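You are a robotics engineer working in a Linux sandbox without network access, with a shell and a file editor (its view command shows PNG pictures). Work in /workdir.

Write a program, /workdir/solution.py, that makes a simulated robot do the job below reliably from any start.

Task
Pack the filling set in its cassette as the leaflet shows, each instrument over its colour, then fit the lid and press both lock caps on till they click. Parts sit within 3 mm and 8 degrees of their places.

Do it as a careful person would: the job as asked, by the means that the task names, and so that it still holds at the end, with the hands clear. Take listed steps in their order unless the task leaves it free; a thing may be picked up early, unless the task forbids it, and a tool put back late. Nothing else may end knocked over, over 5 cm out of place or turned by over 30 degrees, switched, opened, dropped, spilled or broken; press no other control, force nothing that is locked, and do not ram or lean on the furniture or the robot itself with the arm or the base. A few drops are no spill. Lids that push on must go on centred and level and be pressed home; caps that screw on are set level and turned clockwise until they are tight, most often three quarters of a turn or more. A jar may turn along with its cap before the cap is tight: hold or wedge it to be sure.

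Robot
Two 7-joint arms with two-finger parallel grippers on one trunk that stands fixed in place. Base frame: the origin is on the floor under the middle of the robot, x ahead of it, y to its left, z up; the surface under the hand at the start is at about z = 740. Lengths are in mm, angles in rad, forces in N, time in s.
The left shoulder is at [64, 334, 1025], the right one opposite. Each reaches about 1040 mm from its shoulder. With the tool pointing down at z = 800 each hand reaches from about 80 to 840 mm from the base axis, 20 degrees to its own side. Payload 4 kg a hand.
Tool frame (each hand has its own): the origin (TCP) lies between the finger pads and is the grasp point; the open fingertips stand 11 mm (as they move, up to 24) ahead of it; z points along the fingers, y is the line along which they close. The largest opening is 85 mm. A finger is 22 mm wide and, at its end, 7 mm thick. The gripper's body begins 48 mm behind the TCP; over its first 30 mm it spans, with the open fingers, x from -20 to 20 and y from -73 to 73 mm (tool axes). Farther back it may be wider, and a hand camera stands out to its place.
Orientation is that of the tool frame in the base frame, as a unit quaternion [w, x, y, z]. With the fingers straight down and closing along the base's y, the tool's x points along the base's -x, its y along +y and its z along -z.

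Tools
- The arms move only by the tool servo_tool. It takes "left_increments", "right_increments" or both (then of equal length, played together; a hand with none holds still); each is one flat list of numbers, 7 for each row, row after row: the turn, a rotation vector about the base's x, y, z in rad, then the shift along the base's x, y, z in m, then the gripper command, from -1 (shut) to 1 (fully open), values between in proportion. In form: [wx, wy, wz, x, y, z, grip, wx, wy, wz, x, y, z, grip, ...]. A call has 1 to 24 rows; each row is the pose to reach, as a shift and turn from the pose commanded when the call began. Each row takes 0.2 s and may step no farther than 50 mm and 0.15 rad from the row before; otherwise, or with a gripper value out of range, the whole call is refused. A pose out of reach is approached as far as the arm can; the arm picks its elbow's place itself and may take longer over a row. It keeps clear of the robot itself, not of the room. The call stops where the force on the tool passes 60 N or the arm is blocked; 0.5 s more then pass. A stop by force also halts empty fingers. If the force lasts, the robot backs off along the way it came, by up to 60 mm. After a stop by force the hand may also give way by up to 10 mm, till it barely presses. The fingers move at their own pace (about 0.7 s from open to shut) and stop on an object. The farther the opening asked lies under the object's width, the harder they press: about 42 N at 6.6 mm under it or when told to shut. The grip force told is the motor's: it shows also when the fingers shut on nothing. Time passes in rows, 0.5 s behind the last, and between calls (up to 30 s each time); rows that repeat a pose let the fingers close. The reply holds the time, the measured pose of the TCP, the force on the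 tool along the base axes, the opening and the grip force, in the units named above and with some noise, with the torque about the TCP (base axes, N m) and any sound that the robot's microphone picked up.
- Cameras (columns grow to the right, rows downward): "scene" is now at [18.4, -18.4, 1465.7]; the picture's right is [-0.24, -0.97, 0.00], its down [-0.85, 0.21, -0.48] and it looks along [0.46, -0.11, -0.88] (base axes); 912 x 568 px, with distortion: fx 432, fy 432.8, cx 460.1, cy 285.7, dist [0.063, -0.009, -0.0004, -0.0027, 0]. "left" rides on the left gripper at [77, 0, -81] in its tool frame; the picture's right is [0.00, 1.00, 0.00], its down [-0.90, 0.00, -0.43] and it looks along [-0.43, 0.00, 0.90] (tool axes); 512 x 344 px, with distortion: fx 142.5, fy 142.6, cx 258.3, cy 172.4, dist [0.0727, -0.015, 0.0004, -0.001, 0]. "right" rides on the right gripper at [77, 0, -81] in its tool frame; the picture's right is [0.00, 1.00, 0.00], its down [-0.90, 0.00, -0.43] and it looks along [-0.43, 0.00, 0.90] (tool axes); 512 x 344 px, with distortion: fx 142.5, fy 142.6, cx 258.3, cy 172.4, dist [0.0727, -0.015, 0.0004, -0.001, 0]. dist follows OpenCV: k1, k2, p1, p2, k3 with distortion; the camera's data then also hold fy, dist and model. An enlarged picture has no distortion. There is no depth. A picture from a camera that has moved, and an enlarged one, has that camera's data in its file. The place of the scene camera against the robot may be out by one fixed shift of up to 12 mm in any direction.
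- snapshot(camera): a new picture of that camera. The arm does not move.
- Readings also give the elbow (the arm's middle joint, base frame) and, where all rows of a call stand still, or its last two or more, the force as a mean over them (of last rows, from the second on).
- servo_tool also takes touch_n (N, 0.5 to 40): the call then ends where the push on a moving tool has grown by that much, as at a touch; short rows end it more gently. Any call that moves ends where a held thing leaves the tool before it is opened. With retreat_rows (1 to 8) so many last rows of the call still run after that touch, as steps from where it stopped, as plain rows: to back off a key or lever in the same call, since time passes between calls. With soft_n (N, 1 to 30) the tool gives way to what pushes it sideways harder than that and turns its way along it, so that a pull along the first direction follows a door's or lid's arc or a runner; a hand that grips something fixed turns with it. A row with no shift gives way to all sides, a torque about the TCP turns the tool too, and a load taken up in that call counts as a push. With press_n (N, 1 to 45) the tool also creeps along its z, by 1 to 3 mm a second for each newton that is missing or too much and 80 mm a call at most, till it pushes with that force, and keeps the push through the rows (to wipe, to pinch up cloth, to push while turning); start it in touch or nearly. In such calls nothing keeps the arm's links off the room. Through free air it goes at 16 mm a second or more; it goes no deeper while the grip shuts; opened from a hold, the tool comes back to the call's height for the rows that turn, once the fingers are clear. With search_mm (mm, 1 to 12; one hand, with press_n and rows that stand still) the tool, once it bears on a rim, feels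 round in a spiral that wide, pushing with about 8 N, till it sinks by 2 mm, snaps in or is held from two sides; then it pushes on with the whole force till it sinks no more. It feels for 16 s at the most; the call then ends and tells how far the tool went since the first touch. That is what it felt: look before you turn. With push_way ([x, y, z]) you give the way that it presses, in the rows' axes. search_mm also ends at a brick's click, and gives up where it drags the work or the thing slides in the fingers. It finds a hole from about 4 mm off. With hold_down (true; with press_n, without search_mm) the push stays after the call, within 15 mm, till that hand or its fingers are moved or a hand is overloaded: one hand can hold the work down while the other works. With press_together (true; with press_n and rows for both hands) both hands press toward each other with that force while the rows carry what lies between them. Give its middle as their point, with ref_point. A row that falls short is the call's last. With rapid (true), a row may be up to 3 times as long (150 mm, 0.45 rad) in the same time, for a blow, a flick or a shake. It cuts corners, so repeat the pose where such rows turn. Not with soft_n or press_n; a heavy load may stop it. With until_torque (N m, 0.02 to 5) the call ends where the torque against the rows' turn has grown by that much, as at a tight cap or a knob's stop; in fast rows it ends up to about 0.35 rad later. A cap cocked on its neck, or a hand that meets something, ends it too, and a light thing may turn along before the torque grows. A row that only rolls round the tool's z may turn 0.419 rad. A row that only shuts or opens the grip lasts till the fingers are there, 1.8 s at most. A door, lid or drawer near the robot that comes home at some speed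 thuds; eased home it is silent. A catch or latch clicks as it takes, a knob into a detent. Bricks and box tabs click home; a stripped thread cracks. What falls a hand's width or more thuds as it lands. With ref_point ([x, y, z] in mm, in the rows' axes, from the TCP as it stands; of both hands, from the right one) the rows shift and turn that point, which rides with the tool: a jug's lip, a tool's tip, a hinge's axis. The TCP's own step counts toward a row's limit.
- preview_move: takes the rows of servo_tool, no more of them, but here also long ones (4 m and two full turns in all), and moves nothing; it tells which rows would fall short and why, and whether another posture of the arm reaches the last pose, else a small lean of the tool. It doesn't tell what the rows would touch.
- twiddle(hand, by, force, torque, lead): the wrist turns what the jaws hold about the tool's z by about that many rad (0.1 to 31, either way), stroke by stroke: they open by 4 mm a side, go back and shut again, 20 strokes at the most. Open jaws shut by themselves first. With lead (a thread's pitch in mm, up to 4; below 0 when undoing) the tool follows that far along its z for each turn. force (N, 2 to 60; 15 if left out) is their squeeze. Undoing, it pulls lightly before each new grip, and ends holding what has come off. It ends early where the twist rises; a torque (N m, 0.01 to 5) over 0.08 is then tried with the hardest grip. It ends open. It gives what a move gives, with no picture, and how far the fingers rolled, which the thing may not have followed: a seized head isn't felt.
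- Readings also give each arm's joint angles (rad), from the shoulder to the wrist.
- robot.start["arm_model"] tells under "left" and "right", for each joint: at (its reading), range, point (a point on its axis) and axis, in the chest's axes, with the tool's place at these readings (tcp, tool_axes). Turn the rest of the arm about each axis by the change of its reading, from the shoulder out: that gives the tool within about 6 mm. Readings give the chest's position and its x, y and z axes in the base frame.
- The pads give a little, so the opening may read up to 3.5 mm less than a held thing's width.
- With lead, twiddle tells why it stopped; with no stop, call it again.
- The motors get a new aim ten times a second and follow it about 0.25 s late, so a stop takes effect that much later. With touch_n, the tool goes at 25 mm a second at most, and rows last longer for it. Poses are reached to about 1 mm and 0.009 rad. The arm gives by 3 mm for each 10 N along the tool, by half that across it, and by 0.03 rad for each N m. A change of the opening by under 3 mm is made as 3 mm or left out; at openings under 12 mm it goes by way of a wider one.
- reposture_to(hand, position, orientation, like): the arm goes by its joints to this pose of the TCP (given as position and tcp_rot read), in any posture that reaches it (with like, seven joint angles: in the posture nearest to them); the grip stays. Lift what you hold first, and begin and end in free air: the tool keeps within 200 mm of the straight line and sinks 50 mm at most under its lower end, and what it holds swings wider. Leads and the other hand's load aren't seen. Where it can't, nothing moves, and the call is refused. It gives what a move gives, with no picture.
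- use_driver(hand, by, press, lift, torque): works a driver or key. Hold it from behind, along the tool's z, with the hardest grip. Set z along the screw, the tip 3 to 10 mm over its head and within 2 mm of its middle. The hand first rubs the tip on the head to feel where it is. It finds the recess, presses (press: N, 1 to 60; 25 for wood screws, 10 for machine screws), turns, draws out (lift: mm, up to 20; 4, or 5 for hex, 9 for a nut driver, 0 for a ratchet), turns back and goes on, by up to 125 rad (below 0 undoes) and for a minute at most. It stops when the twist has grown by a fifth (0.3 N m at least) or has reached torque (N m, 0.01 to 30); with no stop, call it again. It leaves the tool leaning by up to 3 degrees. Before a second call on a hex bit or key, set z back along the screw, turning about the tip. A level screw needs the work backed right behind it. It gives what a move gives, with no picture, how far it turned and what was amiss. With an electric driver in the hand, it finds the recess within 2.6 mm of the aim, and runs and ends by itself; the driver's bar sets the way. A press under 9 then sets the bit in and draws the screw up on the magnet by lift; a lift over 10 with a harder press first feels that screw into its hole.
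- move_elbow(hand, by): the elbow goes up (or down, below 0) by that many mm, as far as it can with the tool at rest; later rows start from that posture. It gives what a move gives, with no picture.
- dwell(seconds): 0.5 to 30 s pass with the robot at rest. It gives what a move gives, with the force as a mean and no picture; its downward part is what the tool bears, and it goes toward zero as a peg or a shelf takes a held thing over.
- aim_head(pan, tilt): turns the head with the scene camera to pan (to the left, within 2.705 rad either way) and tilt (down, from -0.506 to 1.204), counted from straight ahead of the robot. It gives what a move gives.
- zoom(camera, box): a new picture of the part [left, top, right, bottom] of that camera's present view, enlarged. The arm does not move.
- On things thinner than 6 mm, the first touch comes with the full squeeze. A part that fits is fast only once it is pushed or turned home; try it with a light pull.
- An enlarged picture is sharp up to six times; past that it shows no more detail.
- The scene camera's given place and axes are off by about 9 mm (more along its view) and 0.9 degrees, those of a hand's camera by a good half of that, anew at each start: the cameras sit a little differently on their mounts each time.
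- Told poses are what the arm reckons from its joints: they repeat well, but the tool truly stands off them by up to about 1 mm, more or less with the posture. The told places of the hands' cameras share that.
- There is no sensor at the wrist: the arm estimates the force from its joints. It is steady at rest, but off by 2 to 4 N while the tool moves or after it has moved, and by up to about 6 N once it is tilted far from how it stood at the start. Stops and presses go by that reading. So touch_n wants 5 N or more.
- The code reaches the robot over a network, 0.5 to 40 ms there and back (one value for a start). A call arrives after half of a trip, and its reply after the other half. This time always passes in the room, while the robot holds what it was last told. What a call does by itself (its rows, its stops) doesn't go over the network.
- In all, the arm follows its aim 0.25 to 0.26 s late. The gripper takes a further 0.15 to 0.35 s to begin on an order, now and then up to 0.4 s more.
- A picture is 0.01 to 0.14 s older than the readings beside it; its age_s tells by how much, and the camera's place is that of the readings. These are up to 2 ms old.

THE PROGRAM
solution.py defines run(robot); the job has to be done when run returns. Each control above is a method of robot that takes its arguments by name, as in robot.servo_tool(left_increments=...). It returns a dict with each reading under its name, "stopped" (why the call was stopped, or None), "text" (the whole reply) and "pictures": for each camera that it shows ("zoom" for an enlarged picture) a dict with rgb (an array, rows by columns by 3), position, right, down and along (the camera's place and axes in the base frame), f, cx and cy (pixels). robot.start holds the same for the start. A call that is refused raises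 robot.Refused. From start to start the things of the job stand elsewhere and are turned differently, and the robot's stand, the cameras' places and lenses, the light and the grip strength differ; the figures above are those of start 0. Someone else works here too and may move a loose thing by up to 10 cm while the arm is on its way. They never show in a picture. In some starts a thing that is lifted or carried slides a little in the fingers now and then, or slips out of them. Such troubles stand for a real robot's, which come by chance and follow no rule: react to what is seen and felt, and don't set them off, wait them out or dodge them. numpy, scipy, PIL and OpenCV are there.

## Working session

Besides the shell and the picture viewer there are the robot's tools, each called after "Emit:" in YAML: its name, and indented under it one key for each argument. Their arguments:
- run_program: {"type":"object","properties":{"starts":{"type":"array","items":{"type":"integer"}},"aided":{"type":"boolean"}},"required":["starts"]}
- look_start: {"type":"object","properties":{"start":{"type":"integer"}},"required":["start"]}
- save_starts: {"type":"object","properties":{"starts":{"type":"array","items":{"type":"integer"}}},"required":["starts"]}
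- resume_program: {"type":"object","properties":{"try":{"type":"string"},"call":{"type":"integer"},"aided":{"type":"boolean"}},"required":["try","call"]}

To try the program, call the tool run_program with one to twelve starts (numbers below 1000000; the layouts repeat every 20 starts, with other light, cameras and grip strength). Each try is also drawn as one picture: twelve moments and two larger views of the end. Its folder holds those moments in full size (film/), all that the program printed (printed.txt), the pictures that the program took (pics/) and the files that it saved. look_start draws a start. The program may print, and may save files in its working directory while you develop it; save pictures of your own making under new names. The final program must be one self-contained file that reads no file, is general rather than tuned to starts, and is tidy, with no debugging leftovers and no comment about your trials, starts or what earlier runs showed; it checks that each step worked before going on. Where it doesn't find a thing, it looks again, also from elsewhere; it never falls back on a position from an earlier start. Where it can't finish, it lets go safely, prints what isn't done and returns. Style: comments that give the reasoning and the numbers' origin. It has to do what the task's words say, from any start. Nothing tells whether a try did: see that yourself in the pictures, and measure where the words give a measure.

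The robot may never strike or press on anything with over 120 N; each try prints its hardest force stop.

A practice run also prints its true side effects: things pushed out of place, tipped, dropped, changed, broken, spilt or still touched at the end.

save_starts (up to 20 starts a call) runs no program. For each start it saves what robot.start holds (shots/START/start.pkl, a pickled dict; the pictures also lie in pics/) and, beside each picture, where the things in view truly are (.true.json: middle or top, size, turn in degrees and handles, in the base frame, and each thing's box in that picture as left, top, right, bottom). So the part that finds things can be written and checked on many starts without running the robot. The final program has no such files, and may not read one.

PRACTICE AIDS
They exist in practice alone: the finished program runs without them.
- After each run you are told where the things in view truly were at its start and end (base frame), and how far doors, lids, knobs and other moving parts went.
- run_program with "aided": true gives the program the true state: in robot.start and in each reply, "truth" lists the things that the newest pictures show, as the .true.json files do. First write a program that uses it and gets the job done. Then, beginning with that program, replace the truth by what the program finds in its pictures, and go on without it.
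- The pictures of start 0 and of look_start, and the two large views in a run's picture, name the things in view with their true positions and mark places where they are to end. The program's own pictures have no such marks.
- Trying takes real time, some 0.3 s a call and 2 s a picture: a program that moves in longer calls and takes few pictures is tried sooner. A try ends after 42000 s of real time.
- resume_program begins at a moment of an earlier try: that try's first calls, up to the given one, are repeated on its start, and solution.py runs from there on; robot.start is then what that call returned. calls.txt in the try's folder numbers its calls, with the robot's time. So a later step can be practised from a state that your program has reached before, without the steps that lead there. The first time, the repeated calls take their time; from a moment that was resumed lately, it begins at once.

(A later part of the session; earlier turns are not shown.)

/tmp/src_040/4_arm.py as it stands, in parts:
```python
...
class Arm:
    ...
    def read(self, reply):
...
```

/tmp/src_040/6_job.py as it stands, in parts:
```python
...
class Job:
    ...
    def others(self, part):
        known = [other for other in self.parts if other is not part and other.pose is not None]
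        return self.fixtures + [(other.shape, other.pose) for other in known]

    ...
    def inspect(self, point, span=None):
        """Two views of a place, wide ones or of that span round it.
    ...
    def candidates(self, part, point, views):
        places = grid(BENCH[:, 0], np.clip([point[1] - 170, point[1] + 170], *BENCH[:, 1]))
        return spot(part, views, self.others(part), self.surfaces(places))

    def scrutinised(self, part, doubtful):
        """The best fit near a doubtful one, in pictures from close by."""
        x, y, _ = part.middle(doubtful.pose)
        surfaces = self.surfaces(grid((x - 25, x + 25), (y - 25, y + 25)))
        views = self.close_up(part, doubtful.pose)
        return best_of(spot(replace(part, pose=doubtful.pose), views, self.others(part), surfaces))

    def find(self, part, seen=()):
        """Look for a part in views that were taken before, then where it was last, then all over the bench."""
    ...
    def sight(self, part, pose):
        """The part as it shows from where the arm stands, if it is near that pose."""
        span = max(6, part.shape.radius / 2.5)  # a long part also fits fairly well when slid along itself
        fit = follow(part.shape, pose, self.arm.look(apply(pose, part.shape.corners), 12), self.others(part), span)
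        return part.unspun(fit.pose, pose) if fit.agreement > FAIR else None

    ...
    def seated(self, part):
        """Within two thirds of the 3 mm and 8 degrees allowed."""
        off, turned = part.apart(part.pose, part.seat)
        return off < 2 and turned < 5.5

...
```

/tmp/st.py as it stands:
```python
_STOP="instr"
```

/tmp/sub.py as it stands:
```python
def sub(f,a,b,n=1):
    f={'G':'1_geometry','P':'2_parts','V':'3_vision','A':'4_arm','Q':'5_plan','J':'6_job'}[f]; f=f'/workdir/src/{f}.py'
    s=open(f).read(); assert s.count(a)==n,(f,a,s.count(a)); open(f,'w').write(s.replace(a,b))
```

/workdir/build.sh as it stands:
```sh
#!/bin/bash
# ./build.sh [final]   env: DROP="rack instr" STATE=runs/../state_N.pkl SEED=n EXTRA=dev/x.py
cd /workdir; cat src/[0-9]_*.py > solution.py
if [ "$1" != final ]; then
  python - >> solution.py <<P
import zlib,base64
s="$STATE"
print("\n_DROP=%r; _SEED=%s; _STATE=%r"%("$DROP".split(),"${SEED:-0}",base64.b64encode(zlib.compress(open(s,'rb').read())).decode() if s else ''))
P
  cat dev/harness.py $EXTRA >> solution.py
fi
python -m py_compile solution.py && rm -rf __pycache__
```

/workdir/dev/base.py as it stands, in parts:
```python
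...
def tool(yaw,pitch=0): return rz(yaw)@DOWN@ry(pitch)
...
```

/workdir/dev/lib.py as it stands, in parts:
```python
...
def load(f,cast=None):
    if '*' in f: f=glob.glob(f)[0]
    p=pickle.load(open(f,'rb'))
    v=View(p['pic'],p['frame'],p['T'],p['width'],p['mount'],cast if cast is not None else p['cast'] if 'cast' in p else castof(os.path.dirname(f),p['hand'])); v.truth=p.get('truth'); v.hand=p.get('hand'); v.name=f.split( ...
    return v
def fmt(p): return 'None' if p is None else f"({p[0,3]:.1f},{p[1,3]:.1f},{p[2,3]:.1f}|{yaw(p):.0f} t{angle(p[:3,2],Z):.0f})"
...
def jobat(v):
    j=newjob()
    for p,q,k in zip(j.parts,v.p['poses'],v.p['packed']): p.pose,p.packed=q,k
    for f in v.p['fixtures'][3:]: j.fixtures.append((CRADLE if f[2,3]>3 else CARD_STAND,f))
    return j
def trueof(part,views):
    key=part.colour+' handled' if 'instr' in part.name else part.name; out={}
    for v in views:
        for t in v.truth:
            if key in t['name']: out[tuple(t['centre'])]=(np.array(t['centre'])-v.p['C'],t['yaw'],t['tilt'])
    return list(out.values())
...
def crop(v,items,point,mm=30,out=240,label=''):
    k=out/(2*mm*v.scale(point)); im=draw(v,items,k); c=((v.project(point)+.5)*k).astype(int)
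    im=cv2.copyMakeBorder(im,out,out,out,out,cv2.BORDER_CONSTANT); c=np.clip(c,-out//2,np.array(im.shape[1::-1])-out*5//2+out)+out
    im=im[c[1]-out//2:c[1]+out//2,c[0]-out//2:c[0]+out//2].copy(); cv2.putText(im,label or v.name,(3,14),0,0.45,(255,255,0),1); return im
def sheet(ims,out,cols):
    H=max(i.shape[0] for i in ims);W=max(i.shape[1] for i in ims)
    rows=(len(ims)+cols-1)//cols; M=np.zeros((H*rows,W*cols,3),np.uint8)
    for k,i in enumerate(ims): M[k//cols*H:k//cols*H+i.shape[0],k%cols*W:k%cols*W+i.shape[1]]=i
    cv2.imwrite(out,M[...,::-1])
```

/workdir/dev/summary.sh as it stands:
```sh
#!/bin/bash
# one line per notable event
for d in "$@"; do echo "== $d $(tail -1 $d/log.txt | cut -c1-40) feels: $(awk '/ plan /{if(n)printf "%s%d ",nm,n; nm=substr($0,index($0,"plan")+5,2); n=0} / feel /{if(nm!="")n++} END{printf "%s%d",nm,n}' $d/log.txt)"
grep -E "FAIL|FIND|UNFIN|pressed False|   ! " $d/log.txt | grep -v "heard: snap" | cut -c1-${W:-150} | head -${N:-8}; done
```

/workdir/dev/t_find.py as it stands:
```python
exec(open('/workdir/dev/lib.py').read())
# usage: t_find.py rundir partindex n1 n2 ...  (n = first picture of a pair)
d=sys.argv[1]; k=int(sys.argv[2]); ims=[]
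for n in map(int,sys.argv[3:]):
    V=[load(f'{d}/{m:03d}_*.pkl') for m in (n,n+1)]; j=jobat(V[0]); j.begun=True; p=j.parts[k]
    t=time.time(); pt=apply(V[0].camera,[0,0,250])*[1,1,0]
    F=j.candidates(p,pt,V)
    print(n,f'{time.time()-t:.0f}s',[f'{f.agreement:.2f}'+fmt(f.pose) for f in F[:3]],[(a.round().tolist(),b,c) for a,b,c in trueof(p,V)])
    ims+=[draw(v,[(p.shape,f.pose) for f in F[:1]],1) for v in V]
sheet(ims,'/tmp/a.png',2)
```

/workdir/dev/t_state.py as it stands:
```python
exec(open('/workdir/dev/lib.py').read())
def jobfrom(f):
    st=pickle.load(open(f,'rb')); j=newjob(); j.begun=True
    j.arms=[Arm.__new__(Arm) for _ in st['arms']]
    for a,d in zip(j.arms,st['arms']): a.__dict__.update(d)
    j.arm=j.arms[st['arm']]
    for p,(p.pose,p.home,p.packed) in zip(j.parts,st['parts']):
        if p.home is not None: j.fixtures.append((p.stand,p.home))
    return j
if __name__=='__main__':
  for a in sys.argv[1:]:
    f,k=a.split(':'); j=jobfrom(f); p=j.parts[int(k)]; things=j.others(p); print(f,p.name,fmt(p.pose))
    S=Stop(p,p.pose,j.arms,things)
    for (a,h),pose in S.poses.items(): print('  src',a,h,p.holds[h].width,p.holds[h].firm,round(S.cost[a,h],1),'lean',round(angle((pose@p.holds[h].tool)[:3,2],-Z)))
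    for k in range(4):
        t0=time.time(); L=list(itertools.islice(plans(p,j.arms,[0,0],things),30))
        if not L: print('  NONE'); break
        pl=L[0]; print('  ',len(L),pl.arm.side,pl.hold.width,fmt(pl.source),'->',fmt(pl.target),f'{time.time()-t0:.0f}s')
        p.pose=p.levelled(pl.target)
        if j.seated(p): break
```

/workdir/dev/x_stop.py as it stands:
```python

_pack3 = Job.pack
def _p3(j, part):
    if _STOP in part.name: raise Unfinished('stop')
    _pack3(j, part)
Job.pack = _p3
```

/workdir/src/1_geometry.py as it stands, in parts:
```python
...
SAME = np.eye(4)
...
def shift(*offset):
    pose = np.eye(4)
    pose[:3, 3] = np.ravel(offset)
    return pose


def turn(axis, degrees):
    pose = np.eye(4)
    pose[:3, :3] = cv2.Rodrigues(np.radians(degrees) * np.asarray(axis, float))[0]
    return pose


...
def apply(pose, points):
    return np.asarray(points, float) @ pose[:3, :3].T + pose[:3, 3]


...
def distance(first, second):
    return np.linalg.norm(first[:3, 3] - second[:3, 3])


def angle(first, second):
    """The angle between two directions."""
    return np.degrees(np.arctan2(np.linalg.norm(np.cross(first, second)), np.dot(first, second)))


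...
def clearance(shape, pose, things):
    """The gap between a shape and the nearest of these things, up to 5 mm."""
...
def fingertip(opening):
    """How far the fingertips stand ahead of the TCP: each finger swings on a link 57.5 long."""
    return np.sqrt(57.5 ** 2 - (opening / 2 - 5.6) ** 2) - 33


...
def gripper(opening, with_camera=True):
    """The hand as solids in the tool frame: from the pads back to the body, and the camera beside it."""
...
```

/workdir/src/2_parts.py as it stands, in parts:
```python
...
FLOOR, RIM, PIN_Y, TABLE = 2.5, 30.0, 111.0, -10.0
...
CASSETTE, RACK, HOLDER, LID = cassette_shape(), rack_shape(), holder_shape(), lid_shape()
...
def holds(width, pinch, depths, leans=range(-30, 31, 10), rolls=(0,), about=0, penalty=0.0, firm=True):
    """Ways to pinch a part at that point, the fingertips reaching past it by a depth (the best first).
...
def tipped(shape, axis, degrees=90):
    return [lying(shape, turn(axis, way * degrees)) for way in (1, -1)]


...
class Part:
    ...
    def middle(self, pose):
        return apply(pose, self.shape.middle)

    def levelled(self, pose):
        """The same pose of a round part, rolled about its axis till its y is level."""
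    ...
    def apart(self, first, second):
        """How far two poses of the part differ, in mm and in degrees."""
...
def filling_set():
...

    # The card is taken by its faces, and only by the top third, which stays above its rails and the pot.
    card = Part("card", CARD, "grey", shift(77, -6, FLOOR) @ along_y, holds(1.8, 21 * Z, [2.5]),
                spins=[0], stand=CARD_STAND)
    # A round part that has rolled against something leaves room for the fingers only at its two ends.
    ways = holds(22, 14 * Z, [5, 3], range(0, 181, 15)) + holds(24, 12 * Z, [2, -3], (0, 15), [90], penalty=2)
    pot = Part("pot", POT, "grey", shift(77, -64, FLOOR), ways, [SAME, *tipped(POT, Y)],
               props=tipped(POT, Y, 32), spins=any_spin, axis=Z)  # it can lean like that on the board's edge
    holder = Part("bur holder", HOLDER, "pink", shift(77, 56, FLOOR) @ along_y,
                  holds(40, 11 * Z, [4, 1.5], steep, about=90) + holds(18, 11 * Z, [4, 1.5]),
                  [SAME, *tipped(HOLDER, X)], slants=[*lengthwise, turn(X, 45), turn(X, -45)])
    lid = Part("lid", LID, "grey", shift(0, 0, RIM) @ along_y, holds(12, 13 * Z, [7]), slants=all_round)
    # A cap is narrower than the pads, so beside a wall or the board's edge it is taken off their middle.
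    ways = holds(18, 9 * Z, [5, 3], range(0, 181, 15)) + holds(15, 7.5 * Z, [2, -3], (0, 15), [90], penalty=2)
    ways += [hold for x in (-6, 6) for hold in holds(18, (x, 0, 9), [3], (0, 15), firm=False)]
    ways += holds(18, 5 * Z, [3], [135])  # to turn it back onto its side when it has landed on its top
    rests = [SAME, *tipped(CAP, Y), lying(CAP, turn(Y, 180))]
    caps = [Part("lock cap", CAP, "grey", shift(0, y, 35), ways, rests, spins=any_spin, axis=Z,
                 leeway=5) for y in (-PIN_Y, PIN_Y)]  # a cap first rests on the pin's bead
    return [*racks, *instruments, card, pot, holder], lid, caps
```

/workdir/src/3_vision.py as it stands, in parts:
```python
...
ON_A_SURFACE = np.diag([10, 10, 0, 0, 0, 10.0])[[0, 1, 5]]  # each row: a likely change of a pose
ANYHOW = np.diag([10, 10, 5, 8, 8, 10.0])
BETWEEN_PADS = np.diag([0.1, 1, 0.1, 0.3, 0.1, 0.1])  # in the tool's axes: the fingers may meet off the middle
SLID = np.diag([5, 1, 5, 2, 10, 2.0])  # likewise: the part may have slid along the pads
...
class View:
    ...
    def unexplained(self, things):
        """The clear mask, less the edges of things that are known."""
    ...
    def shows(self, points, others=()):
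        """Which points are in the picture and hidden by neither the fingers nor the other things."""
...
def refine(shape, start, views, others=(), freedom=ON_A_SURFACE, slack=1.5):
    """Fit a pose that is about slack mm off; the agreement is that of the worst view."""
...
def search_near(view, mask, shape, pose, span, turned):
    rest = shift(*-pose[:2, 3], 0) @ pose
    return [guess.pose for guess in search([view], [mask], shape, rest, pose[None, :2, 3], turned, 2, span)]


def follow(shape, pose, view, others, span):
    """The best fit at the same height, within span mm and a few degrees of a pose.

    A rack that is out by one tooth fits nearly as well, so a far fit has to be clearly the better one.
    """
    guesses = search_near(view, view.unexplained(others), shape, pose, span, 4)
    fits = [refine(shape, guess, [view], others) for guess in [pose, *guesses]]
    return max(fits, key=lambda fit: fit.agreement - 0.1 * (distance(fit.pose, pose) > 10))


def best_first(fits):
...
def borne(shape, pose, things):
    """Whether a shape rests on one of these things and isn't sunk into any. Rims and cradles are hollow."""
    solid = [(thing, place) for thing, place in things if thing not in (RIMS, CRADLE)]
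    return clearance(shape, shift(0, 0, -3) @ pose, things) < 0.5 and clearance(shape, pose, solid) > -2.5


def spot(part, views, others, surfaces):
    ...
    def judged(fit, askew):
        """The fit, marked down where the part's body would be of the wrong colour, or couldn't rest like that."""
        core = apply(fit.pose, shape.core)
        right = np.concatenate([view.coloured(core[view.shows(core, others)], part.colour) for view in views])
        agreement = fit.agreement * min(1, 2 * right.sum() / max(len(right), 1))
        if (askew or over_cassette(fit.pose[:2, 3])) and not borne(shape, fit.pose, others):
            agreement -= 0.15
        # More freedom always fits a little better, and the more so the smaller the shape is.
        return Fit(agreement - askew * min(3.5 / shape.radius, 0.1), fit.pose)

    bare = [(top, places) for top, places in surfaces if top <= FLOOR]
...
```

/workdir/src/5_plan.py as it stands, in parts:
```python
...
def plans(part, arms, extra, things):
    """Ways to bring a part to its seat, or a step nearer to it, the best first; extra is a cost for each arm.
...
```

```bash
cd /workdir && grep -nE "purple|UNFIN" runs/039_start313/log.txt | cut -c1-190 | head -30; echo; sed -n 1,75p runs/041_start303/log.txt | grep -v true | cut -c1-170 | tail -48
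```

```text
18:[  93  128.2]    spot #17 purple instrument ['0.78(-68.5,-241.8,13.0|-90.0 t0)']
311:[ 566  847.0] plan purple instrument right (-68.5,-241.8,13.0|-90.0 t0) (45.0,0.0,15.5|-90.0 t0) w 9 lean 11 11
319:[ 578  863.6] LOWER FAILED purple instrument 0.0
322:[ 585  874.0]    spot #102 purple instrument ['0.59(44.7,0.1,23.0|-91.3 t7)', '0.44(44.9,12.9,21.4|-87.8 t17)']
323:[ 585  874.0] FIND purple instrument (44.7,0.1,23.0|-91.1 t7) [([45, 0, 16], -90.0, 180)]
324:[ 586  874.0] plan purple instrument right (44.7,0.1,23.0|-91.1 t7) (-68.5,-241.8,13.0|-90.0 t0) w 9 lean 7 0
331:[ 595  915.4] TAKE FAILED purple instrument
333:[ 599  918.3]    spot #106 purple instrument ['0.58(45.7,-0.5,24.7|-91.0 t0)', '0.31(46.7,13.0,15.5|-89.8 t0)']
334:[ 599  918.3] FIND purple instrument (45.7,-0.5,24.7|-91.0 t0) [([46, 0, 16], -90.0, 180)]
335:[ 600  918.3] plan purple instrument right (45.7,-0.5,24.7|-91.0 t0) (-68.5,-241.8,13.0|-90.0 t0) w 9 lean 0 0
340:[ 608  950.1] TAKE FAILED purple instrument
342:[ 615  958.6]    spot #110 purple instrument ['0.60(45.6,-0.8,24.7|-90.7 t0)', '0.36(46.2,20.5,15.5|-90.7 t0)']
343:[ 615  958.6] FIND purple instrument (45.6,-0.8,24.7|-90.7 t0) [([46, 0, 16], -90.0, 180)]
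344:[ 616  958.6] plan purple instrument right (45.6,-0.8,24.7|-90.7 t0) (-68.5,-241.8,13.0|-90.0 t0) w 9 lean 11 11
347:[ 622  989.5] TAKE FAILED purple instrument
349:[ 629  998.3]    spot #113 purple instrument ['0.59(45.6,-0.7,24.7|-90.6 t0)', '0.51(45.8,-18.2,24.7|-89.9 t0)']
350:[ 629  998.3] FIND purple instrument (45.6,-0.7,24.7|-90.6 t0) [([46, 0, 16], -90.0, 180)]
351:[ 630  998.3] plan purple instrument right (45.6,-0.7,24.7|-90.6 t0) (-68.5,-241.8,13.0|-90.0 t0) w 9 lean 15 15
358:[ 639 1030.2] TAKE FAILED purple instrument
360:[ 643 1033.1]    spot #117 purple instrument ['0.61(45.9,-0.9,24.7|-90.4 t0)', '0.35(45.6,-18.9,24.7|-90.8 t0)']
361:[ 643 1033.1] FIND purple instrument (45.9,-0.9,24.7|-90.4 t0) [([46, -1, 16], -90.0, 180)]
362:[ 644 1033.1] plan purple instrument right (45.9,-0.9,24.7|-90.4 t0) (-68.5,-241.8,13.0|-90.0 t0) w 9 lean 15 15
369:[ 656 1068.7] TAKE FAILED purple instrument
371:[ 663 1077.6]    spot #121 purple instrument ['0.60(45.7,-1.0,24.7|-90.3 t0)', '0.53(45.5,11.9,24.7|-89.1 t0)']
372:[ 663 1077.6] FIND purple instrument (45.7,-1.0,24.7|-90.3 t0) [([46, -1, 16], -90.0, 180)]
373:[ 664 1077.6] plan purple instrument right (45.7,-1.0,24.7|-90.3 t0) (-68.5,-241.8,13.0|-90.0 t0) w 9 lean 19 19
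376:[ 667 1099.7] TAKE FAILED purple instrument
378:[ 671 1102.7]    spot #124 purple instrument ['0.58(45.8,-0.8,24.7|-90.2 t0)', '0.37(46.2,16.2,15.5|-90.0 t0)']
379:[ 671 1102.7] FIND purple instrument (45.8,-0.8,24.7|-90.2 t0) [([46, -1, 16], -90.0, 180)]
380:[ 672 1102.7] plan purple instrument right (45.8,-0.8,24.7|-90.2 t0) (-68.5,-241.8,13.0|-90.0 t0) w 9 lean 19 19

[ 195  310.7]    grip 0 17.9 44.1
[ 206  323.1]    feel 0.26 off [0.04 0.48] lag 2.26 F [-2.0, -0.9, 4.5] w 17.9
[ 208  325.4]    grip 22.5 22.8 0.0
[ 211  327.8]    follow #6 0.71 (-138.0,116.0,6.0|116.6 t90) -> (-137.8,116.2,6.0|116.5 t90)
[ 214  337.1] plan notched rack left (-137.8,116.2,6.0|116.5 t90) (-158.0,-20.0,0.0|-90.0 t0) w 61.8 lean 45 45
[ 223  345.3]    follow #7 0.64 (-137.8,116.2,6.0|116.5 t90) -> (-137.8,118.9,6.0|116.5 t90)
[ 225  347.9]    follow #8 0.54 (-137.8,118.9,6.0|116.5 t90) -> (-139.0,121.8,6.0|115.3 t90)
[ 226  349.2] TAKE FAILED notched rack
[ 239  361.8] inspect [-137.79  120.19    0.  ] () left
[ 239  361.8]    spot #10 notched rack ['0.83(-137.7,115.9,6.0|-180.0 t90)', '0.66(-113.7,115.9,6.0|-179.9 t90)']
[ 239  361.8] FIND notched rack (-137.7,115.9,6.0|-180.0 t90) [([-16, -42, 12], -90.0, 0), ([-138, 125, 6], 146.0, 90)]
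[ 240  361.8] plan notched rack left (-137.7,115.9,6.0|-63.4 t90) (-158.0,-20.0,0.0|90.0 t0) w 61.8 lean 45 45
[ 252  389.0]    follow #11 0.63 (-137.7,115.9,6.0|-63.4 t90) -> (-137.8,119.0,6.0|-63.5 t90)
[ 254  391.6]    follow #12 0.54 (-137.8,119.0,6.0|-63.5 t90) -> (-137.3,121.1,6.0|-63.2 t90)
[ 256  395.9]    grip 0 0.0 31.1
[ 257  397.4]    grip 65.3 65.4 0.1
[ 259  399.8] TAKE FAILED notched rack
[ 272  412.6] inspect [-137.72  119.89    0.  ] () left
[ 272  412.6]    spot #14 notched rack ['0.83(-136.0,104.3,6.0|-179.3 t90)', '0.65(-112.0,104.6,6.0|-179.4 t90)']
[ 272  412.6] FIND notched rack (-136.0,104.3,6.0|-179.3 t90) [([-16, -42, 12], -90.0, 0), ([-137, 114, 6], 148.0, 90)]
[ 273  412.6] plan notched rack left (-136.0,104.3,6.0|-62.8 t90) (-158.0,-20.0,0.0|90.0 t0) w 61.8 lean 45 45
[ 285  439.4]    follow #15 0.65 (-136.0,104.3,6.0|-62.8 t90) -> (-136.1,107.1,6.0|-62.7 t90)
[ 287  442.0]    follow #16 0.57 (-136.1,107.1,6.0|-62.7 t90) -> (-135.9,108.5,6.0|-62.3 t90)
[ 289  445.8]    grip 0 58.5 40.9
[ 290  446.8]    ! servo_tool stopped in row 3 (left hand): the held thing left the tool; the commanded pose is now the measured one ['stopped in row 3 (left hand): the h
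[ 290  446.8]    MOVE FAILED [  0.34  -0.87 -24.91] [-0.11  0.21  0.24] [0.267, 0.723, 0.091, 2.257, -1.63, 0.824, -0.244]
[ 290  446.8] LOWER FAILED notched rack 25.1
[ 291  448.5]    grip 65.3 65.7 0.1
[ 306  463.7] inspect [-135.66  111.61    0.  ] () left
[ 306  463.7]    spot #18 notched rack ['0.84(-128.2,102.4,6.0|-174.4 t90)', '0.67(-152.1,100.1,6.0|-174.4 t90)']
[ 306  463.7] FIND notched rack (-128.2,102.4,6.0|-174.4 t90) [([-15, -42, 12], -90.0, 0), ([-129, 112, 6], 149.0, 90)]
[ 307  463.7] plan notched rack left (-128.2,102.4,6.0|-174.4 t90) (-158.0,-20.0,0.0|-90.0 t0) w 61.8 lean 45 45
[ 319  491.3]    follow #19 0.65 (-128.2,102.4,6.0|-174.4 t90) -> (-128.4,105.7,6.0|-174.4 t90)
[ 321  493.9]    follow #20 0.59 (-128.4,105.7,6.0|-174.4 t90) -> (-128.2,106.1,6.0|-174.2 t90)
[ 323  497.9]    grip 0 59.3 43.1
[ 348  527.4]    feel 2.73 off [ 0.32 -0.44] lag 2.73 F [1.3, -0.4, 4.0] w 58.9
[ 350  529.6]    grip 65.3 65.7 0.0
[ 353  532.0]    follow #21 0.79 (-158.0,-20.0,0.0|-90.0 t0) -> (-158.5,-19.5,0.0|-90.0 t0)
[ 354  532.0] plan notched rack left (-158.5,-19.5,0.0|-90.0 t0) (-15.0,42.0,2.5|-0.0 t0) w 12 lean 0 0
[ 359  539.2]    follow #22 0.81 (-158.5,-19.5,0.0|-90.0 t0) -> (-159.1,-20.3,0.0|-90.1 t0)
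[ 361  541.2]    follow #23 0.81 (-159.1,-20.3,0.0|-90.1 t0) -> (-159.2,-20.2,0.0|-90.1 t0)
[ 363  544.5]    grip 0 11.8 44.0
[ 367  550.0]      inhand 0.66 [-0.6, 0.3, -0.2, -0.1, 0.2, -0.1] slid 0.66 [-0.7, 0.4, -0.2, -0.6, 0.3, -0.1]
[ 367  550.0]    follow #24 0.83 (0.0,0.0,0.0|-0.0 t0) -> (-0.2,-0.1,0.0|0.0 t0)
[ 368  551.3]      held (-14.0,42.0,59.7|0.1 t0) [-13.9  42.   63.7] 11.8 [([-15, -42, 12], -90.0, 0), ([-16, 42, 69], -90.0, 1)]
[ 377  559.8]    feel 0.45 off [ 0.29 -0.55] lag 2.45 F [-0.2, -0.7, 4.0] w 11.8
[ 379  562.3]    grip 15.5 15.2 0.0
[ 382  564.7]    follow #25 0.70 (-15.0,42.0,2.5|-0.0 t0) -> (-14.6,41.8,2.5|-0.2 t0)
```

```bash
cd /workdir && export OMP_NUM_THREADS=1; cat > /tmp/t7.py <<'E'
exec(open('/workdir/dev/lib.py').read())
ims=[]
for n in (101,105,109,112):
    V=[load(f'runs/039_start313/{m:03d}_*.pkl') for m in (n,n+1)]; j=jobat(V[0]); p=j.parts[7]; O=j.others(p)
    out=[]
    for z in (15.5,24.7):
        pose=shift(45.5,0,z)@turn(Z,-90)
        for fr in (ON_A_SURFACE,ANYHOW):
            f=refine(p.shape,pose,V,O,fr,2); out.append(f'{f.agreement:.2f}{fmt(f.pose)}{"B" if borne(p.shape,f.pose,O) else "-"}')
    print(n,V[0].name,*out)
    if n==105: ims+=[crop(v,[(p.shape,shift(45.7,0,15.5)@turn(Z,-90))],np.array([45,0,15.]),75,450) for v in V]
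for n,y in ((7,116),(8,116)):
    v=load(f'runs/041_start303/{n:03d}_*.pkl'); j=jobat(v); p=j.parts[1]
    ims.append(crop(v,[(p.shape,p.pose)],p.middle(p.pose),80,450))
sheet(ims,'/tmp/a.png',2)
E
python /tmp/t7.py
```

```text
101 313/101_inspect 0.48(45.3,-0.2,15.5|-90 t0)B 0.63(44.8,0.1,23.2|-91 t7)B 0.60(44.7,-0.7,24.7|-90 t0)- 0.60(44.9,-0.1,21.3|-90 t4)B
105 313/105_inspect 0.49(45.9,-0.0,15.5|-90 t0)B 0.64(45.6,0.1,23.5|-91 t7)B 0.58(45.5,-0.5,24.7|-90 t0)B 0.59(45.5,-0.7,24.2|-89 t3)B
109 313/109_inspect 0.49(45.9,-0.2,15.5|-90 t0)B 0.55(45.9,0.1,21.8|-90 t4)B 0.57(45.5,-0.5,24.7|-90 t0)B 0.60(45.7,-0.6,23.4|-90 t6)B
112 313/112_inspect 0.49(45.9,0.0,15.5|-90 t0)B 0.64(45.7,0.1,23.6|-90 t11)B 0.58(45.5,-0.6,24.7|-90 t0)- 0.64(45.8,-0.0,23.2|-92 t9)B
```

View /tmp/a.png

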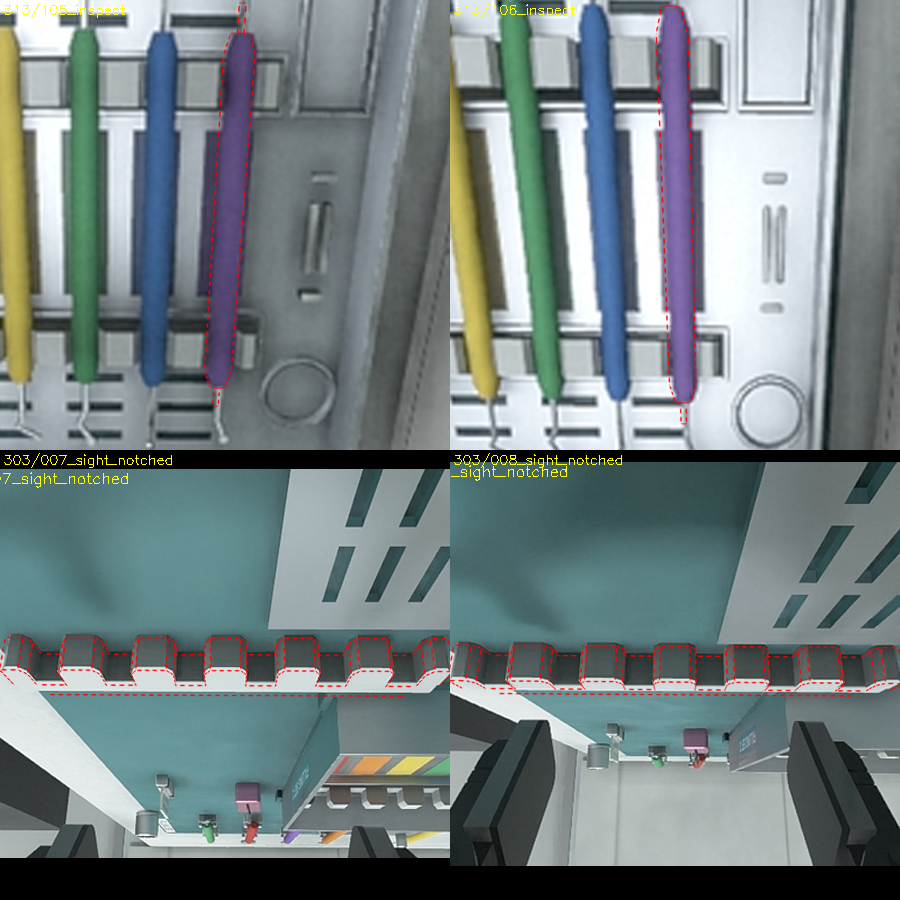

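```bash
cd /workdir && export OMP_NUM_THREADS=1; cat > /tmp/t7.py <<'E'
exec(open('/workdir/dev/lib.py').read())
FR=np.diag([10,10,1,0,0,10.])[[0,1,2,5]]
for n in (7,8,11,12,15,16,19,20):
    v=load(f'runs/041_start303/{n:03d}_*.pkl'); j=jobat(v); p=j.parts[1]
    a=refine(p.shape,p.pose,[v],j.others(p)); b=refine(p.shape,p.pose,[v],j.others(p),FR)
    print(n,round(angle(v.eye-p.pose[:3,3],Z)),fmt(p.pose),f'{a.agreement:.2f}',fmt(a.pose),f'{b.agreement:.2f}',fmt(b.pose))
E=[];S=[]
for d in sorted(glob.glob('runs/039_start*')):
    I=sorted(glob.glob(d+'/*inspect.pkl'))[8:]
    for f,g in list(zip(I[::2],I[1::2]))[::2][:12]:
        V=[load(f),load(g)]; j=jobat(V[0])
        if j.lid.packed or not j.parts[1].packed: continue
        for p in j.parts[2:8]:
            T=trueof(p,V)
            if not all(v.shows(p.seat[None,:3,3])[0] for v in V): continue
            fit=refine(p.shape,p.seat,V,j.others(p),slack=2); ok=p.apart(fit.pose,p.seat)[0]<2
            there=any(abs(t[0][0]-p.seat[0,3])<2.5 and abs(t[0][2]-16)<1.5 for t in T)
            (S if there else E).append(round(float(fit.agreement*ok),2))
print('empty',len(E),sorted(E)[-25:]); print('seated',len(S),sorted(S)[:25],np.median(S))
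E
python /tmp/t7.py
```

```text
7 64 (-137.8,116.2,6.0|116 t90) 0.64 (-137.8,118.9,6.0|116 t90) 0.72 (-137.8,117.2,5.1|116 t90)
8 76 (-137.8,116.2,6.0|116 t90) 0.52 (-137.1,121.6,6.0|117 t90) 0.71 (-138.0,117.5,5.0|116 t90)
11 63 (-137.7,115.9,6.0|-180 t90) 0.64 (-137.8,119.0,6.0|180 t90) 0.72 (-137.8,117.4,5.1|180 t90)
12 76 (-137.7,115.9,6.0|-180 t90) 0.54 (-137.3,121.1,6.0|-180 t90) 0.71 (-137.9,117.4,5.1|180 t90)
15 63 (-136.0,104.3,6.0|-179 t90) 0.65 (-136.1,107.1,6.0|-179 t90) 0.72 (-136.1,105.8,5.3|-179 t90)
16 75 (-136.0,104.3,6.0|-179 t90) 0.56 (-135.9,108.5,6.0|-179 t90) 0.70 (-136.3,105.9,5.3|-180 t90)
19 63 (-128.2,102.4,6.0|-174 t90) 0.65 (-128.4,105.7,6.0|-174 t90) 0.72 (-128.3,104.2,5.2|-175 t90)
20 75 (-128.2,102.4,6.0|-174 t90) 0.59 (-128.2,106.1,6.0|-174 t90) 0.69 (-128.2,103.8,5.4|-175 t90)
empty 64 [0.08, 0.08, 0.09, 0.09, 0.1, 0.1, 0.1, 0.1, 0.1, 0.11, 0.13, 0.13, 0.13, 0.13, 0.15, 0.16, 0.16, 0.17, 0.17, 0.17, 0.29, 0.71, 0.71, 0.74, 0.74]
seated 174 [0.0, 0.0, 0.0, 0.0, 0.0, 0.0, 0.0, 0.0, 0.0, 0.0, 0.31, 0.43, 0.45, 0.45, 0.46, 0.46, 0.47, 0.47, 0.48, 0.49, 0.5, 0.5, 0.5, 0.51, 0.51] 0.64
```

```bash
cd /workdir && python - <<'E'
exec(open('/tmp/sub.py').read())
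sub('V','''ANYHOW = np.diag([10, 10, 5, 8, 8, 10.0])
''','''NEAR_A_SURFACE = np.vstack([ON_A_SURFACE, [0, 0, 1, 0, 0, 0]])  # the arm may be 1 mm higher or lower than it tells
ANYHOW = np.diag([10, 10, 5, 8, 8, 10.0])
''')
sub('V','''    guesses = search_near(view, view.unexplained(others), shape, pose, span, 4)
    fits = [refine(shape, guess, [view], others) for guess in [pose, *guesses]]
''','''    guesses = search_near(view, view.unexplained(others), shape, pose, span, 4)
    # At a low angle, the arm's error in height would pass for a far larger shift along the line of sight.
    freedom = NEAR_A_SURFACE if angle(view.eye - pose[:3, 3], Z) > 55 else ON_A_SURFACE
    fits = [refine(shape, guess, [view], others, freedom) for guess in [pose, *guesses]]
''')
sub('V','''            agreement -= 0.15
''','''            agreement -= 0.15
        if part.axis is X and distance(fit.pose, part.seat) < 2:  # a handle shows poorly over its own colour
            agreement *= 1.3
''')
E
export OMP_NUM_THREADS=1; python dev/t_find.py runs/039_start313 7 101 105 109 112; python - <<'E'
import pickle,numpy as np
st=pickle.load(open('/workdir/runs/039_start313/state_924.pkl','rb')); p=st['parts'][7]; q=p[0].copy(); q[:3,3]=45,0,15.5; st['parts'][7]=(q,p[1],True); pickle.dump(st,open('/tmp/s924.pkl','wb'))
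E
STATE=/tmp/s924.pkl ./build.sh
```

```text
101 3s ['0.66(45.2,-0.2,15.5|-90 t0)', '0.37(44.5,-12.5,15.5|-89 t0)', '0.32(44.9,10.0,24.7|-91 t0)'] [([45.0, 0.0, 16.0], -90.0, 180)]
105 3s ['0.65(45.9,0.0,15.5|-90 t0)', '0.53(45.5,-8.0,24.7|-91 t0)', '0.53(45.7,9.9,24.7|-90 t0)'] [([46.0, 0.0, 16.0], -90.0, 180)]
109 3s ['0.65(45.8,-0.1,15.5|-90 t0)', '0.54(45.6,10.2,24.7|-90 t0)', '0.53(45.4,-8.4,24.7|-91 t0)'] [([46.0, 0.0, 16.0], -90.0, 180)]
112 3s ['0.62(46.1,-0.1,15.5|-90 t0)', '0.55(45.5,-9.6,24.7|-91 t0)', '0.54(45.6,9.9,24.7|-90 t0)'] [([46.0, 0.0, 16.0], -90.0, 180)]
```

Emit:
resume_program:
  try: "039_start313"
  call: 924
  aided: true

```text
start 313: the program ran to its end; ended at 2083 s after 390 calls; force stops 0; side effects: none; picture: runs/043_start313/film.png
truly, at the start (base frame, mm): small bur holder middle [341.0, -100.0, 762.0], turned -90.0 degrees; small steel pot middle [539.0, -194.0, 762.0], turned 156.0 degrees; indicator card middle [291.0, -100.0, 762.0], turned -90.0 degrees; notched rack middle [338.0, 20.0, 759.0], turned 0.0 degrees; notched rack middle [288.0, 20.0, 759.0], turned 0.0 degrees; red handled mirror middle [361.0, -291.0, 763.0], turned -90.0 degrees; orange handled probe middle [451.0, -290.0, 763.0], turned -90.0 degrees; yellow handled probe middle [540.0, -289.0, 763.0], turned -90.0 degrees; green handled excavator middle [316.0, -277.0, 763.0], turned -90.0 degrees; blue handled plugger middle [496.0, -277.0, 763.0], turned -90.0 degrees; purple handled burnisher middle [406.0, -277.0, 763.0], turned -90.0 degrees; slotted steel lid middle [449.0, 203.0, 760.0], turned 0.0 degrees; lock cap middle [284.0, 119.0, 757.0], turned 93.0 degrees; lock cap middle [297.0, 198.0, 757.0], turned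 -50.0 degrees; leaflet middle [692.0, -47.0, 873.0], turned -91.0 degrees; filling set cassette middle [474.0, -35.0, 771.0], turned -90.0 degrees
truly, at the end (base frame, mm): notched rack middle [460.0, 8.0, 762.0], turned -90.0 degrees; orange handled probe middle [424.0, -48.0, 766.0], turned -90.0 degrees; yellow handled probe middle [449.0, -47.0, 766.0], turned -90.0 degrees; green handled excavator middle [472.0, -34.0, 766.0], turned -90.0 degrees; purple handled burnisher middle [520.0, -35.0, 766.0], turned -90.0 degrees; slotted steel lid middle [475.0, -35.0, 790.0], turned -90.0 degrees; lock cap middle [475.0, -145.0, 791.0], turned -35.0 degrees; lock cap middle [475.0, 77.0, 791.0], turned -6.0 degrees; orange t-shirt middle [725.0, 370.0, 779.0], its own corners (two of the hem, then the upper outer ends) [[644.0, 375.0, 746.0], [720.0, 393.0, 745.0], [741.0, 272.0, 745.0], [664.0, 443.0, 747.0]], the middle of its top edge [817.0, 318.0, 746.0], 17% lying open; linen tub middle [716.0, 360.0, 782.0], turned -90.0 degrees; filling set cassette middle [475.0, -34.0, 771.0], turned -90.0 degrees; work board middle [416.0, -35.0, 751.0], turned -90.0 degrees; leaflet middle [692.0, -47.0, 873.0], turned -91.0 degrees
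The set is packed and locked.
```

```bash
cd /workdir && N=14 dev/summary.sh runs/043_start313 | cut -c1-140; grep -nE "holder" runs/039_start300/log.txt | tail -14 | cut -c1-200; python - <<'E'
exec(open('/tmp/sub.py').read())
sub('P','''                  [SAME, *tipped(HOLDER, X)], slants=[*lengthwise, turn(X, 45), turn(X, -45)])''','''                  [SAME, *tipped(HOLDER, X)],
                  slants=[*(turn(Y, degrees) for degrees in range(-54, 55, 12)), turn(X, 45), turn(X, -45)])''')
E
```

```text
== runs/043_start313 [1314 2082.9] end 712s feels: lo22 lo1 lo1 lo1 lo1 lo2 lo2
[1067 1688.4] LOWER FAILED lock cap 16.8
[1087 1709.2] FIND lock cap (-121.3,21.5,15.0|-151.0 t180) [([-120, 21, 7], 100.0, 180), ([-177, 233, 7], -50.0, 0)]
19:[  88  122.3]    spot #17 bur holder ['0.74(-133.2,-65.1,0.0|-90.1 t0)', '0.19(-153.9,-64.8,9.0|-90.2 t90)']
366:[ 684 1020.9] plan bur holder left (-133.2,-65.1,0.0|-90.1 t0) (77.0,56.0,2.5|-90.0 t0) w 40 lean 0 0
374:[ 696 1038.0] LOWER FAILED bur holder 0.0
379:[ 712 1111.0]    spot #121 bur holder ['0.44(55.5,25.1,24.0|13.9 t84)', '0.20(51.2,15.6,30.7|72.7 t102)']
385:[ 741 1256.3] UNFINISHED the bur holder is not to be seen [([66, 30, 24], -63.0, 84)]
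391:[ 761 1295.4]    spot #141 bur holder ['0.34(55.7,24.7,29.0|-66.4 t90)', '0.28(62.0,11.9,16.0|-60.9 t90)']
393:[ 768 1336.1]    spot #143 bur holder ['0.43(55.8,24.8,23.3|13.8 t84)', '0.23(-92.4,13.9,11.5|-89.2 t90)']
396:[ 779 1401.4]    spot #147 bur holder ['0.48(55.9,25.9,23.6|16.0 t84)', '0.21(59.1,16.2,17.6|102.3 t94)']
```

```bash
cd /workdir && export OMP_NUM_THREADS=1; ls runs/039_start300 | grep -E "^1(1[4-9]|2[0-3])" | tr '\n' ' '; python dev/t_find.py runs/039_start300 10 116 118 120
```

```text
114_sight_bur.pkl 115_sight_bur.pkl 116_inspect.pkl 117_inspect.pkl 118_inspect.pkl 119_inspect.pkl 120_inspect.pkl 121_inspect.pkl 122_inspect.pkl 123_inspect.pkl 116 27s ['0.41(56.3,24.6,23.9|15 t84)', '0.26(-53.0,-11.3,11.5|-90 t90)', '0.19(-51.8,7.2,16.0|-89 t90)'] [([66.0, 30.0, 24.0], -63.0, 84)]
118 9s ['0.09(-63.7,-15.2,7.0|-90 t0)', '0.08(-54.4,-13.5,29.0|-91 t90)', '0.04(-82.6,6.0,20.0|-89 t0)'] [([66.0, 30.0, 24.0], -63.0, 84)]
120 28s ['0.44(55.4,25.1,24.1|14 t84)', '0.17(52.1,15.3,29.6|169 t90)', '0.12(63.5,54.1,20.9|131 t96)'] [([66.0, 30.0, 24.0], -63.0, 84)]
```

View /tmp/a.png

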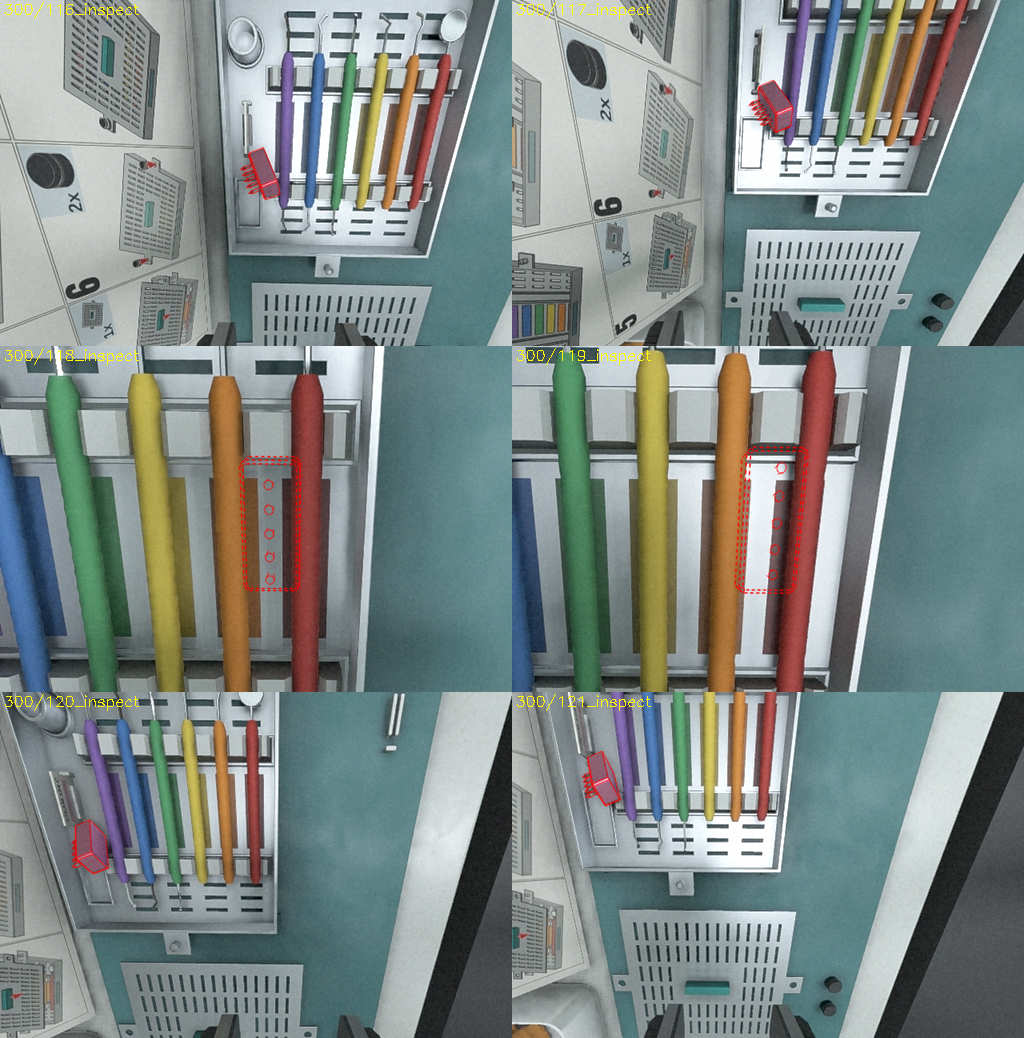

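```bash
cd /workdir && export OMP_NUM_THREADS=1; cat > /tmp/t7.py <<'E'
exec(open('/workdir/dev/lib.py').read())
V=[load(f'runs/039_start300/{m:03d}_*.pkl') for m in (120,121)]; j=jobat(V[0]); j.begun=True; p=j.parts[10]; O=j.others(p)
f=j.candidates(p,np.zeros(3),V)[0]; print(f.agreement,fmt(f.pose),borne(p.shape,f.pose,O),refine(p.shape,f.pose,V,O,ANYHOW,1).agreement, angle(f.pose[:3,0],Z))
V=[load(f'runs/039_start300/{m:03d}_*.pkl') for m in (122,123)]
j.close_up=lambda *a:V
g=j.scrutinised(p,f); print(g.agreement,fmt(g.pose),borne(p.shape,g.pose,O))
h=refine(p.shape,f.pose,V,O,ANYHOW,3); print(h.agreement,fmt(h.pose),borne(p.shape,h.pose,O),[round(float(clearance(p.shape,h.pose,[t])),1) for t in O])
sheet([crop(v,[(p.shape,h.pose)],p.middle(h.pose),45,420) for v in V],'/tmp/a.png',2)
E
python /tmp/t7.py
```

```text
0.44031237558317826 (55.4,25.1,24.0|14 t84) True 0.5405030497643856 136.18570458292479
0.4754026314156282 (56.0,24.5,23.1|14 t83) True
0.577519238170876 (56.0,24.5,23.0|14 t83) True [3.2, 0.7, 2.3, 5.0, 5.0, 5.0, 5.0, 5.0, 5.0, 5.0, 5.0, 0.2, 5.0, 5.0, 5.0, 5.0, 5.0, 3.8, 0.6, 5.0, 5.0, 5.0, 5.0]
```

View /tmp/a.png

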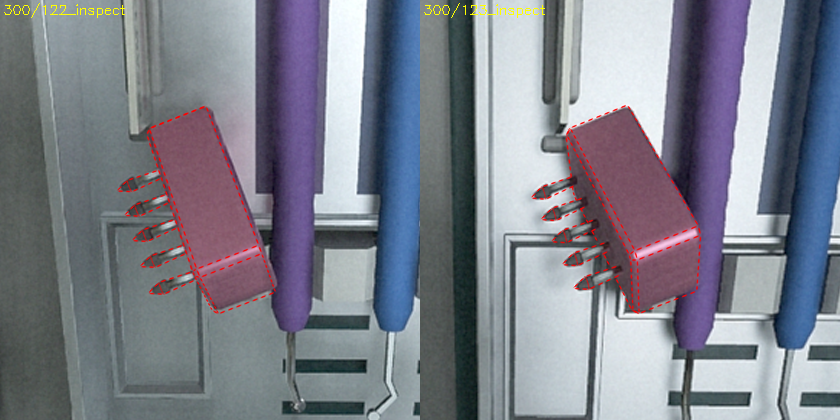

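```bash
cd /workdir && export OMP_NUM_THREADS=1; ls runs/039_start300/state_[6-9]* ; tail -8 runs/039_start300/log.txt | cut -c1-150; python - <<'E'
exec(open('/tmp/sub.py').read())
sub('P','''    holder = Part("bur holder", HOLDER, "pink", shift(77, 56, FLOOR) @ along_y,
                  holds(40, 11 * Z, [4, 1.5], steep, about=90) + holds(18, 11 * Z, [4, 1.5]),
                  [SAME, *tipped(HOLDER, X)],
                  slants=[*(turn(Y, degrees) for degrees in range(-54, 55, 12)), turn(X, 45), turn(X, -45)])''','''    # Propped up on its side, the bur holder is taken by its highest corner, which has 9 to spare before the burs.
    ways = holds(40, 11 * Z, [4, 1.5], steep, about=90) + holds(18, 11 * Z, [4, 1.5])
    for x, y in itertools.product((1, -1), repeat=2):
        ways += holds(14, (20 * x, 9 * y, 7), [8], [45 * x], [-90 * y], firm=False)
    holder = Part("bur holder", HOLDER, "pink", shift(77, 56, FLOOR) @ along_y, ways, [SAME, *tipped(HOLDER, X)],
                  slants=[*(turn(Y, degrees) for degrees in range(-54, 55, 12)), turn(X, 45), turn(X, -45)])''')
E
cat > /tmp/t7.py <<'E'
__name__='x'
exec(open('/workdir/dev/t_state.py').read())
V=[load(f'runs/039_start300/{m:03d}_*.pkl') for m in (120,121)]; j=jobat(V[0]); j.begun=True; p=j.parts[10]; O=j.others(p)
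for h in p.holds[-8::2]: print(h.tool[:3,2].round(2),apply(h.tool,[0,0,fingertip(14)]).round(1),round(clearance(gripper(14.5),h.tool,[(HOLDER,SAME)]),2))
f=j.candidates(p,np.zeros(3),V)[0]
j=jobfrom('runs/039_start300/state_684.pkl'); p=j.parts[10]; p.pose=f.pose
for k in range(5):
    t0=time.time(); pl=next(plans(p,j.arms,[0,0],j.others(p)),None)
    if not pl: print('  NONE',f'{time.time()-t0:.0f}s'); break
    print(pl.arm.side,pl.hold.width,pl.hold.firm,fmt(pl.source),'->',fmt(pl.target),f'{time.time()-t0:.0f}s')
    p.pose=p.levelled(pl.target)
    if j.seated(p): break
E
python /tmp/t7.py
```

```text
runs/039_start300/state_627.pkl
runs/039_start300/state_651.pkl
runs/039_start300/state_683.pkl
runs/039_start300/state_88.pkl
[ 768 1336.1]    spot #143 bur holder ['0.43(55.8,24.8,23.3|13.8 t84)', '0.23(-92.4,13.9,11.5|-89.2 t90)']
[ 772 1362.2] inspect [62.33 27.19 24.1 ] (np.float64(47.80350850198276),) left
[ 779 1401.4] inspect [-70. -70.   0.] () right
[ 779 1401.4]    spot #147 bur holder ['0.48(55.9,25.9,23.6|16.0 t84)', '0.21(59.1,16.2,17.6|102.3 t94)']
[ 783 1427.1] inspect [62.36 28.41 24.28] (np.float64(47.80350850198276),) right
[ 790 1466.4] inspect [-70. 250.   0.] () left
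[ 797 1477.9] inspect [ -70. -250.    0.] () right
[ 800 1483.8] end 4588s
[-0.71 -0.71 -0.  ] [14.3  3.3  7. ] 0.25
[-0.71  0.71 -0.  ] [14.3 -3.3  7. ] 0.25
[ 0.71 -0.71 -0.  ] [-14.3   3.3   7. ] 0.25
[ 0.71  0.71 -0.  ] [-14.3  -3.3   7. ] 0.25Traceback (most recent call last):
  File "/tmp/t7.py", line 6, in <module>
    j=jobfrom('runs/039_start300/state_684.pkl'); p=j.parts[10]; p.pose=f.pose
  File "<string>", line 3, in jobfrom
FileNotFoundError: [Errno 2] No such file or directory: 'runs/039_start300/state_684.pkl'
```

```bash
cd /workdir && export OMP_NUM_THREADS=1; sed -i 's/state_684/state_683/' /tmp/t7.py; python /tmp/t7.py | tail -4; cat > dev/x_reread.py <<'E'

_i2 = Job.__init__
def _i3(j, robot):
    _i2(j, robot)
    for a in j.arms: a.read(robot.start); a.aim = a.pose; a.asked = 0
    j.arm = None
    p = j.parts[_PART]; p.pose = p.seat; j.find(p)
Job.__init__ = _i3
E
echo '_STOP="lid"; _PART=10' > /tmp/st.py; tail -2 runs/039_start300/calls.txt; STATE=runs/039_start300/state_683.pkl EXTRA="/tmp/st.py dev/x_stop.py dev/x_reread.py" ./build.sh
```

```text
[ 0.71  0.71 -0.  ] [-14.3  -3.3   7. ] 0.25
right 14 False (55.4,25.1,24.0|-166 t84) -> (-144.1,-143.5,9.0|120 t90) 22s
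left 40 True (-144.1,-143.5,9.0|-123 t90) -> (-188.0,140.0,0.0|120 t0) 21s
right 40 True (-188.0,140.0,0.0|120 t0) -> (77.0,56.0,2.5|90 t0) 1s
799 1481.2 s servo_tool
800 1483.8 s servo_tool
```

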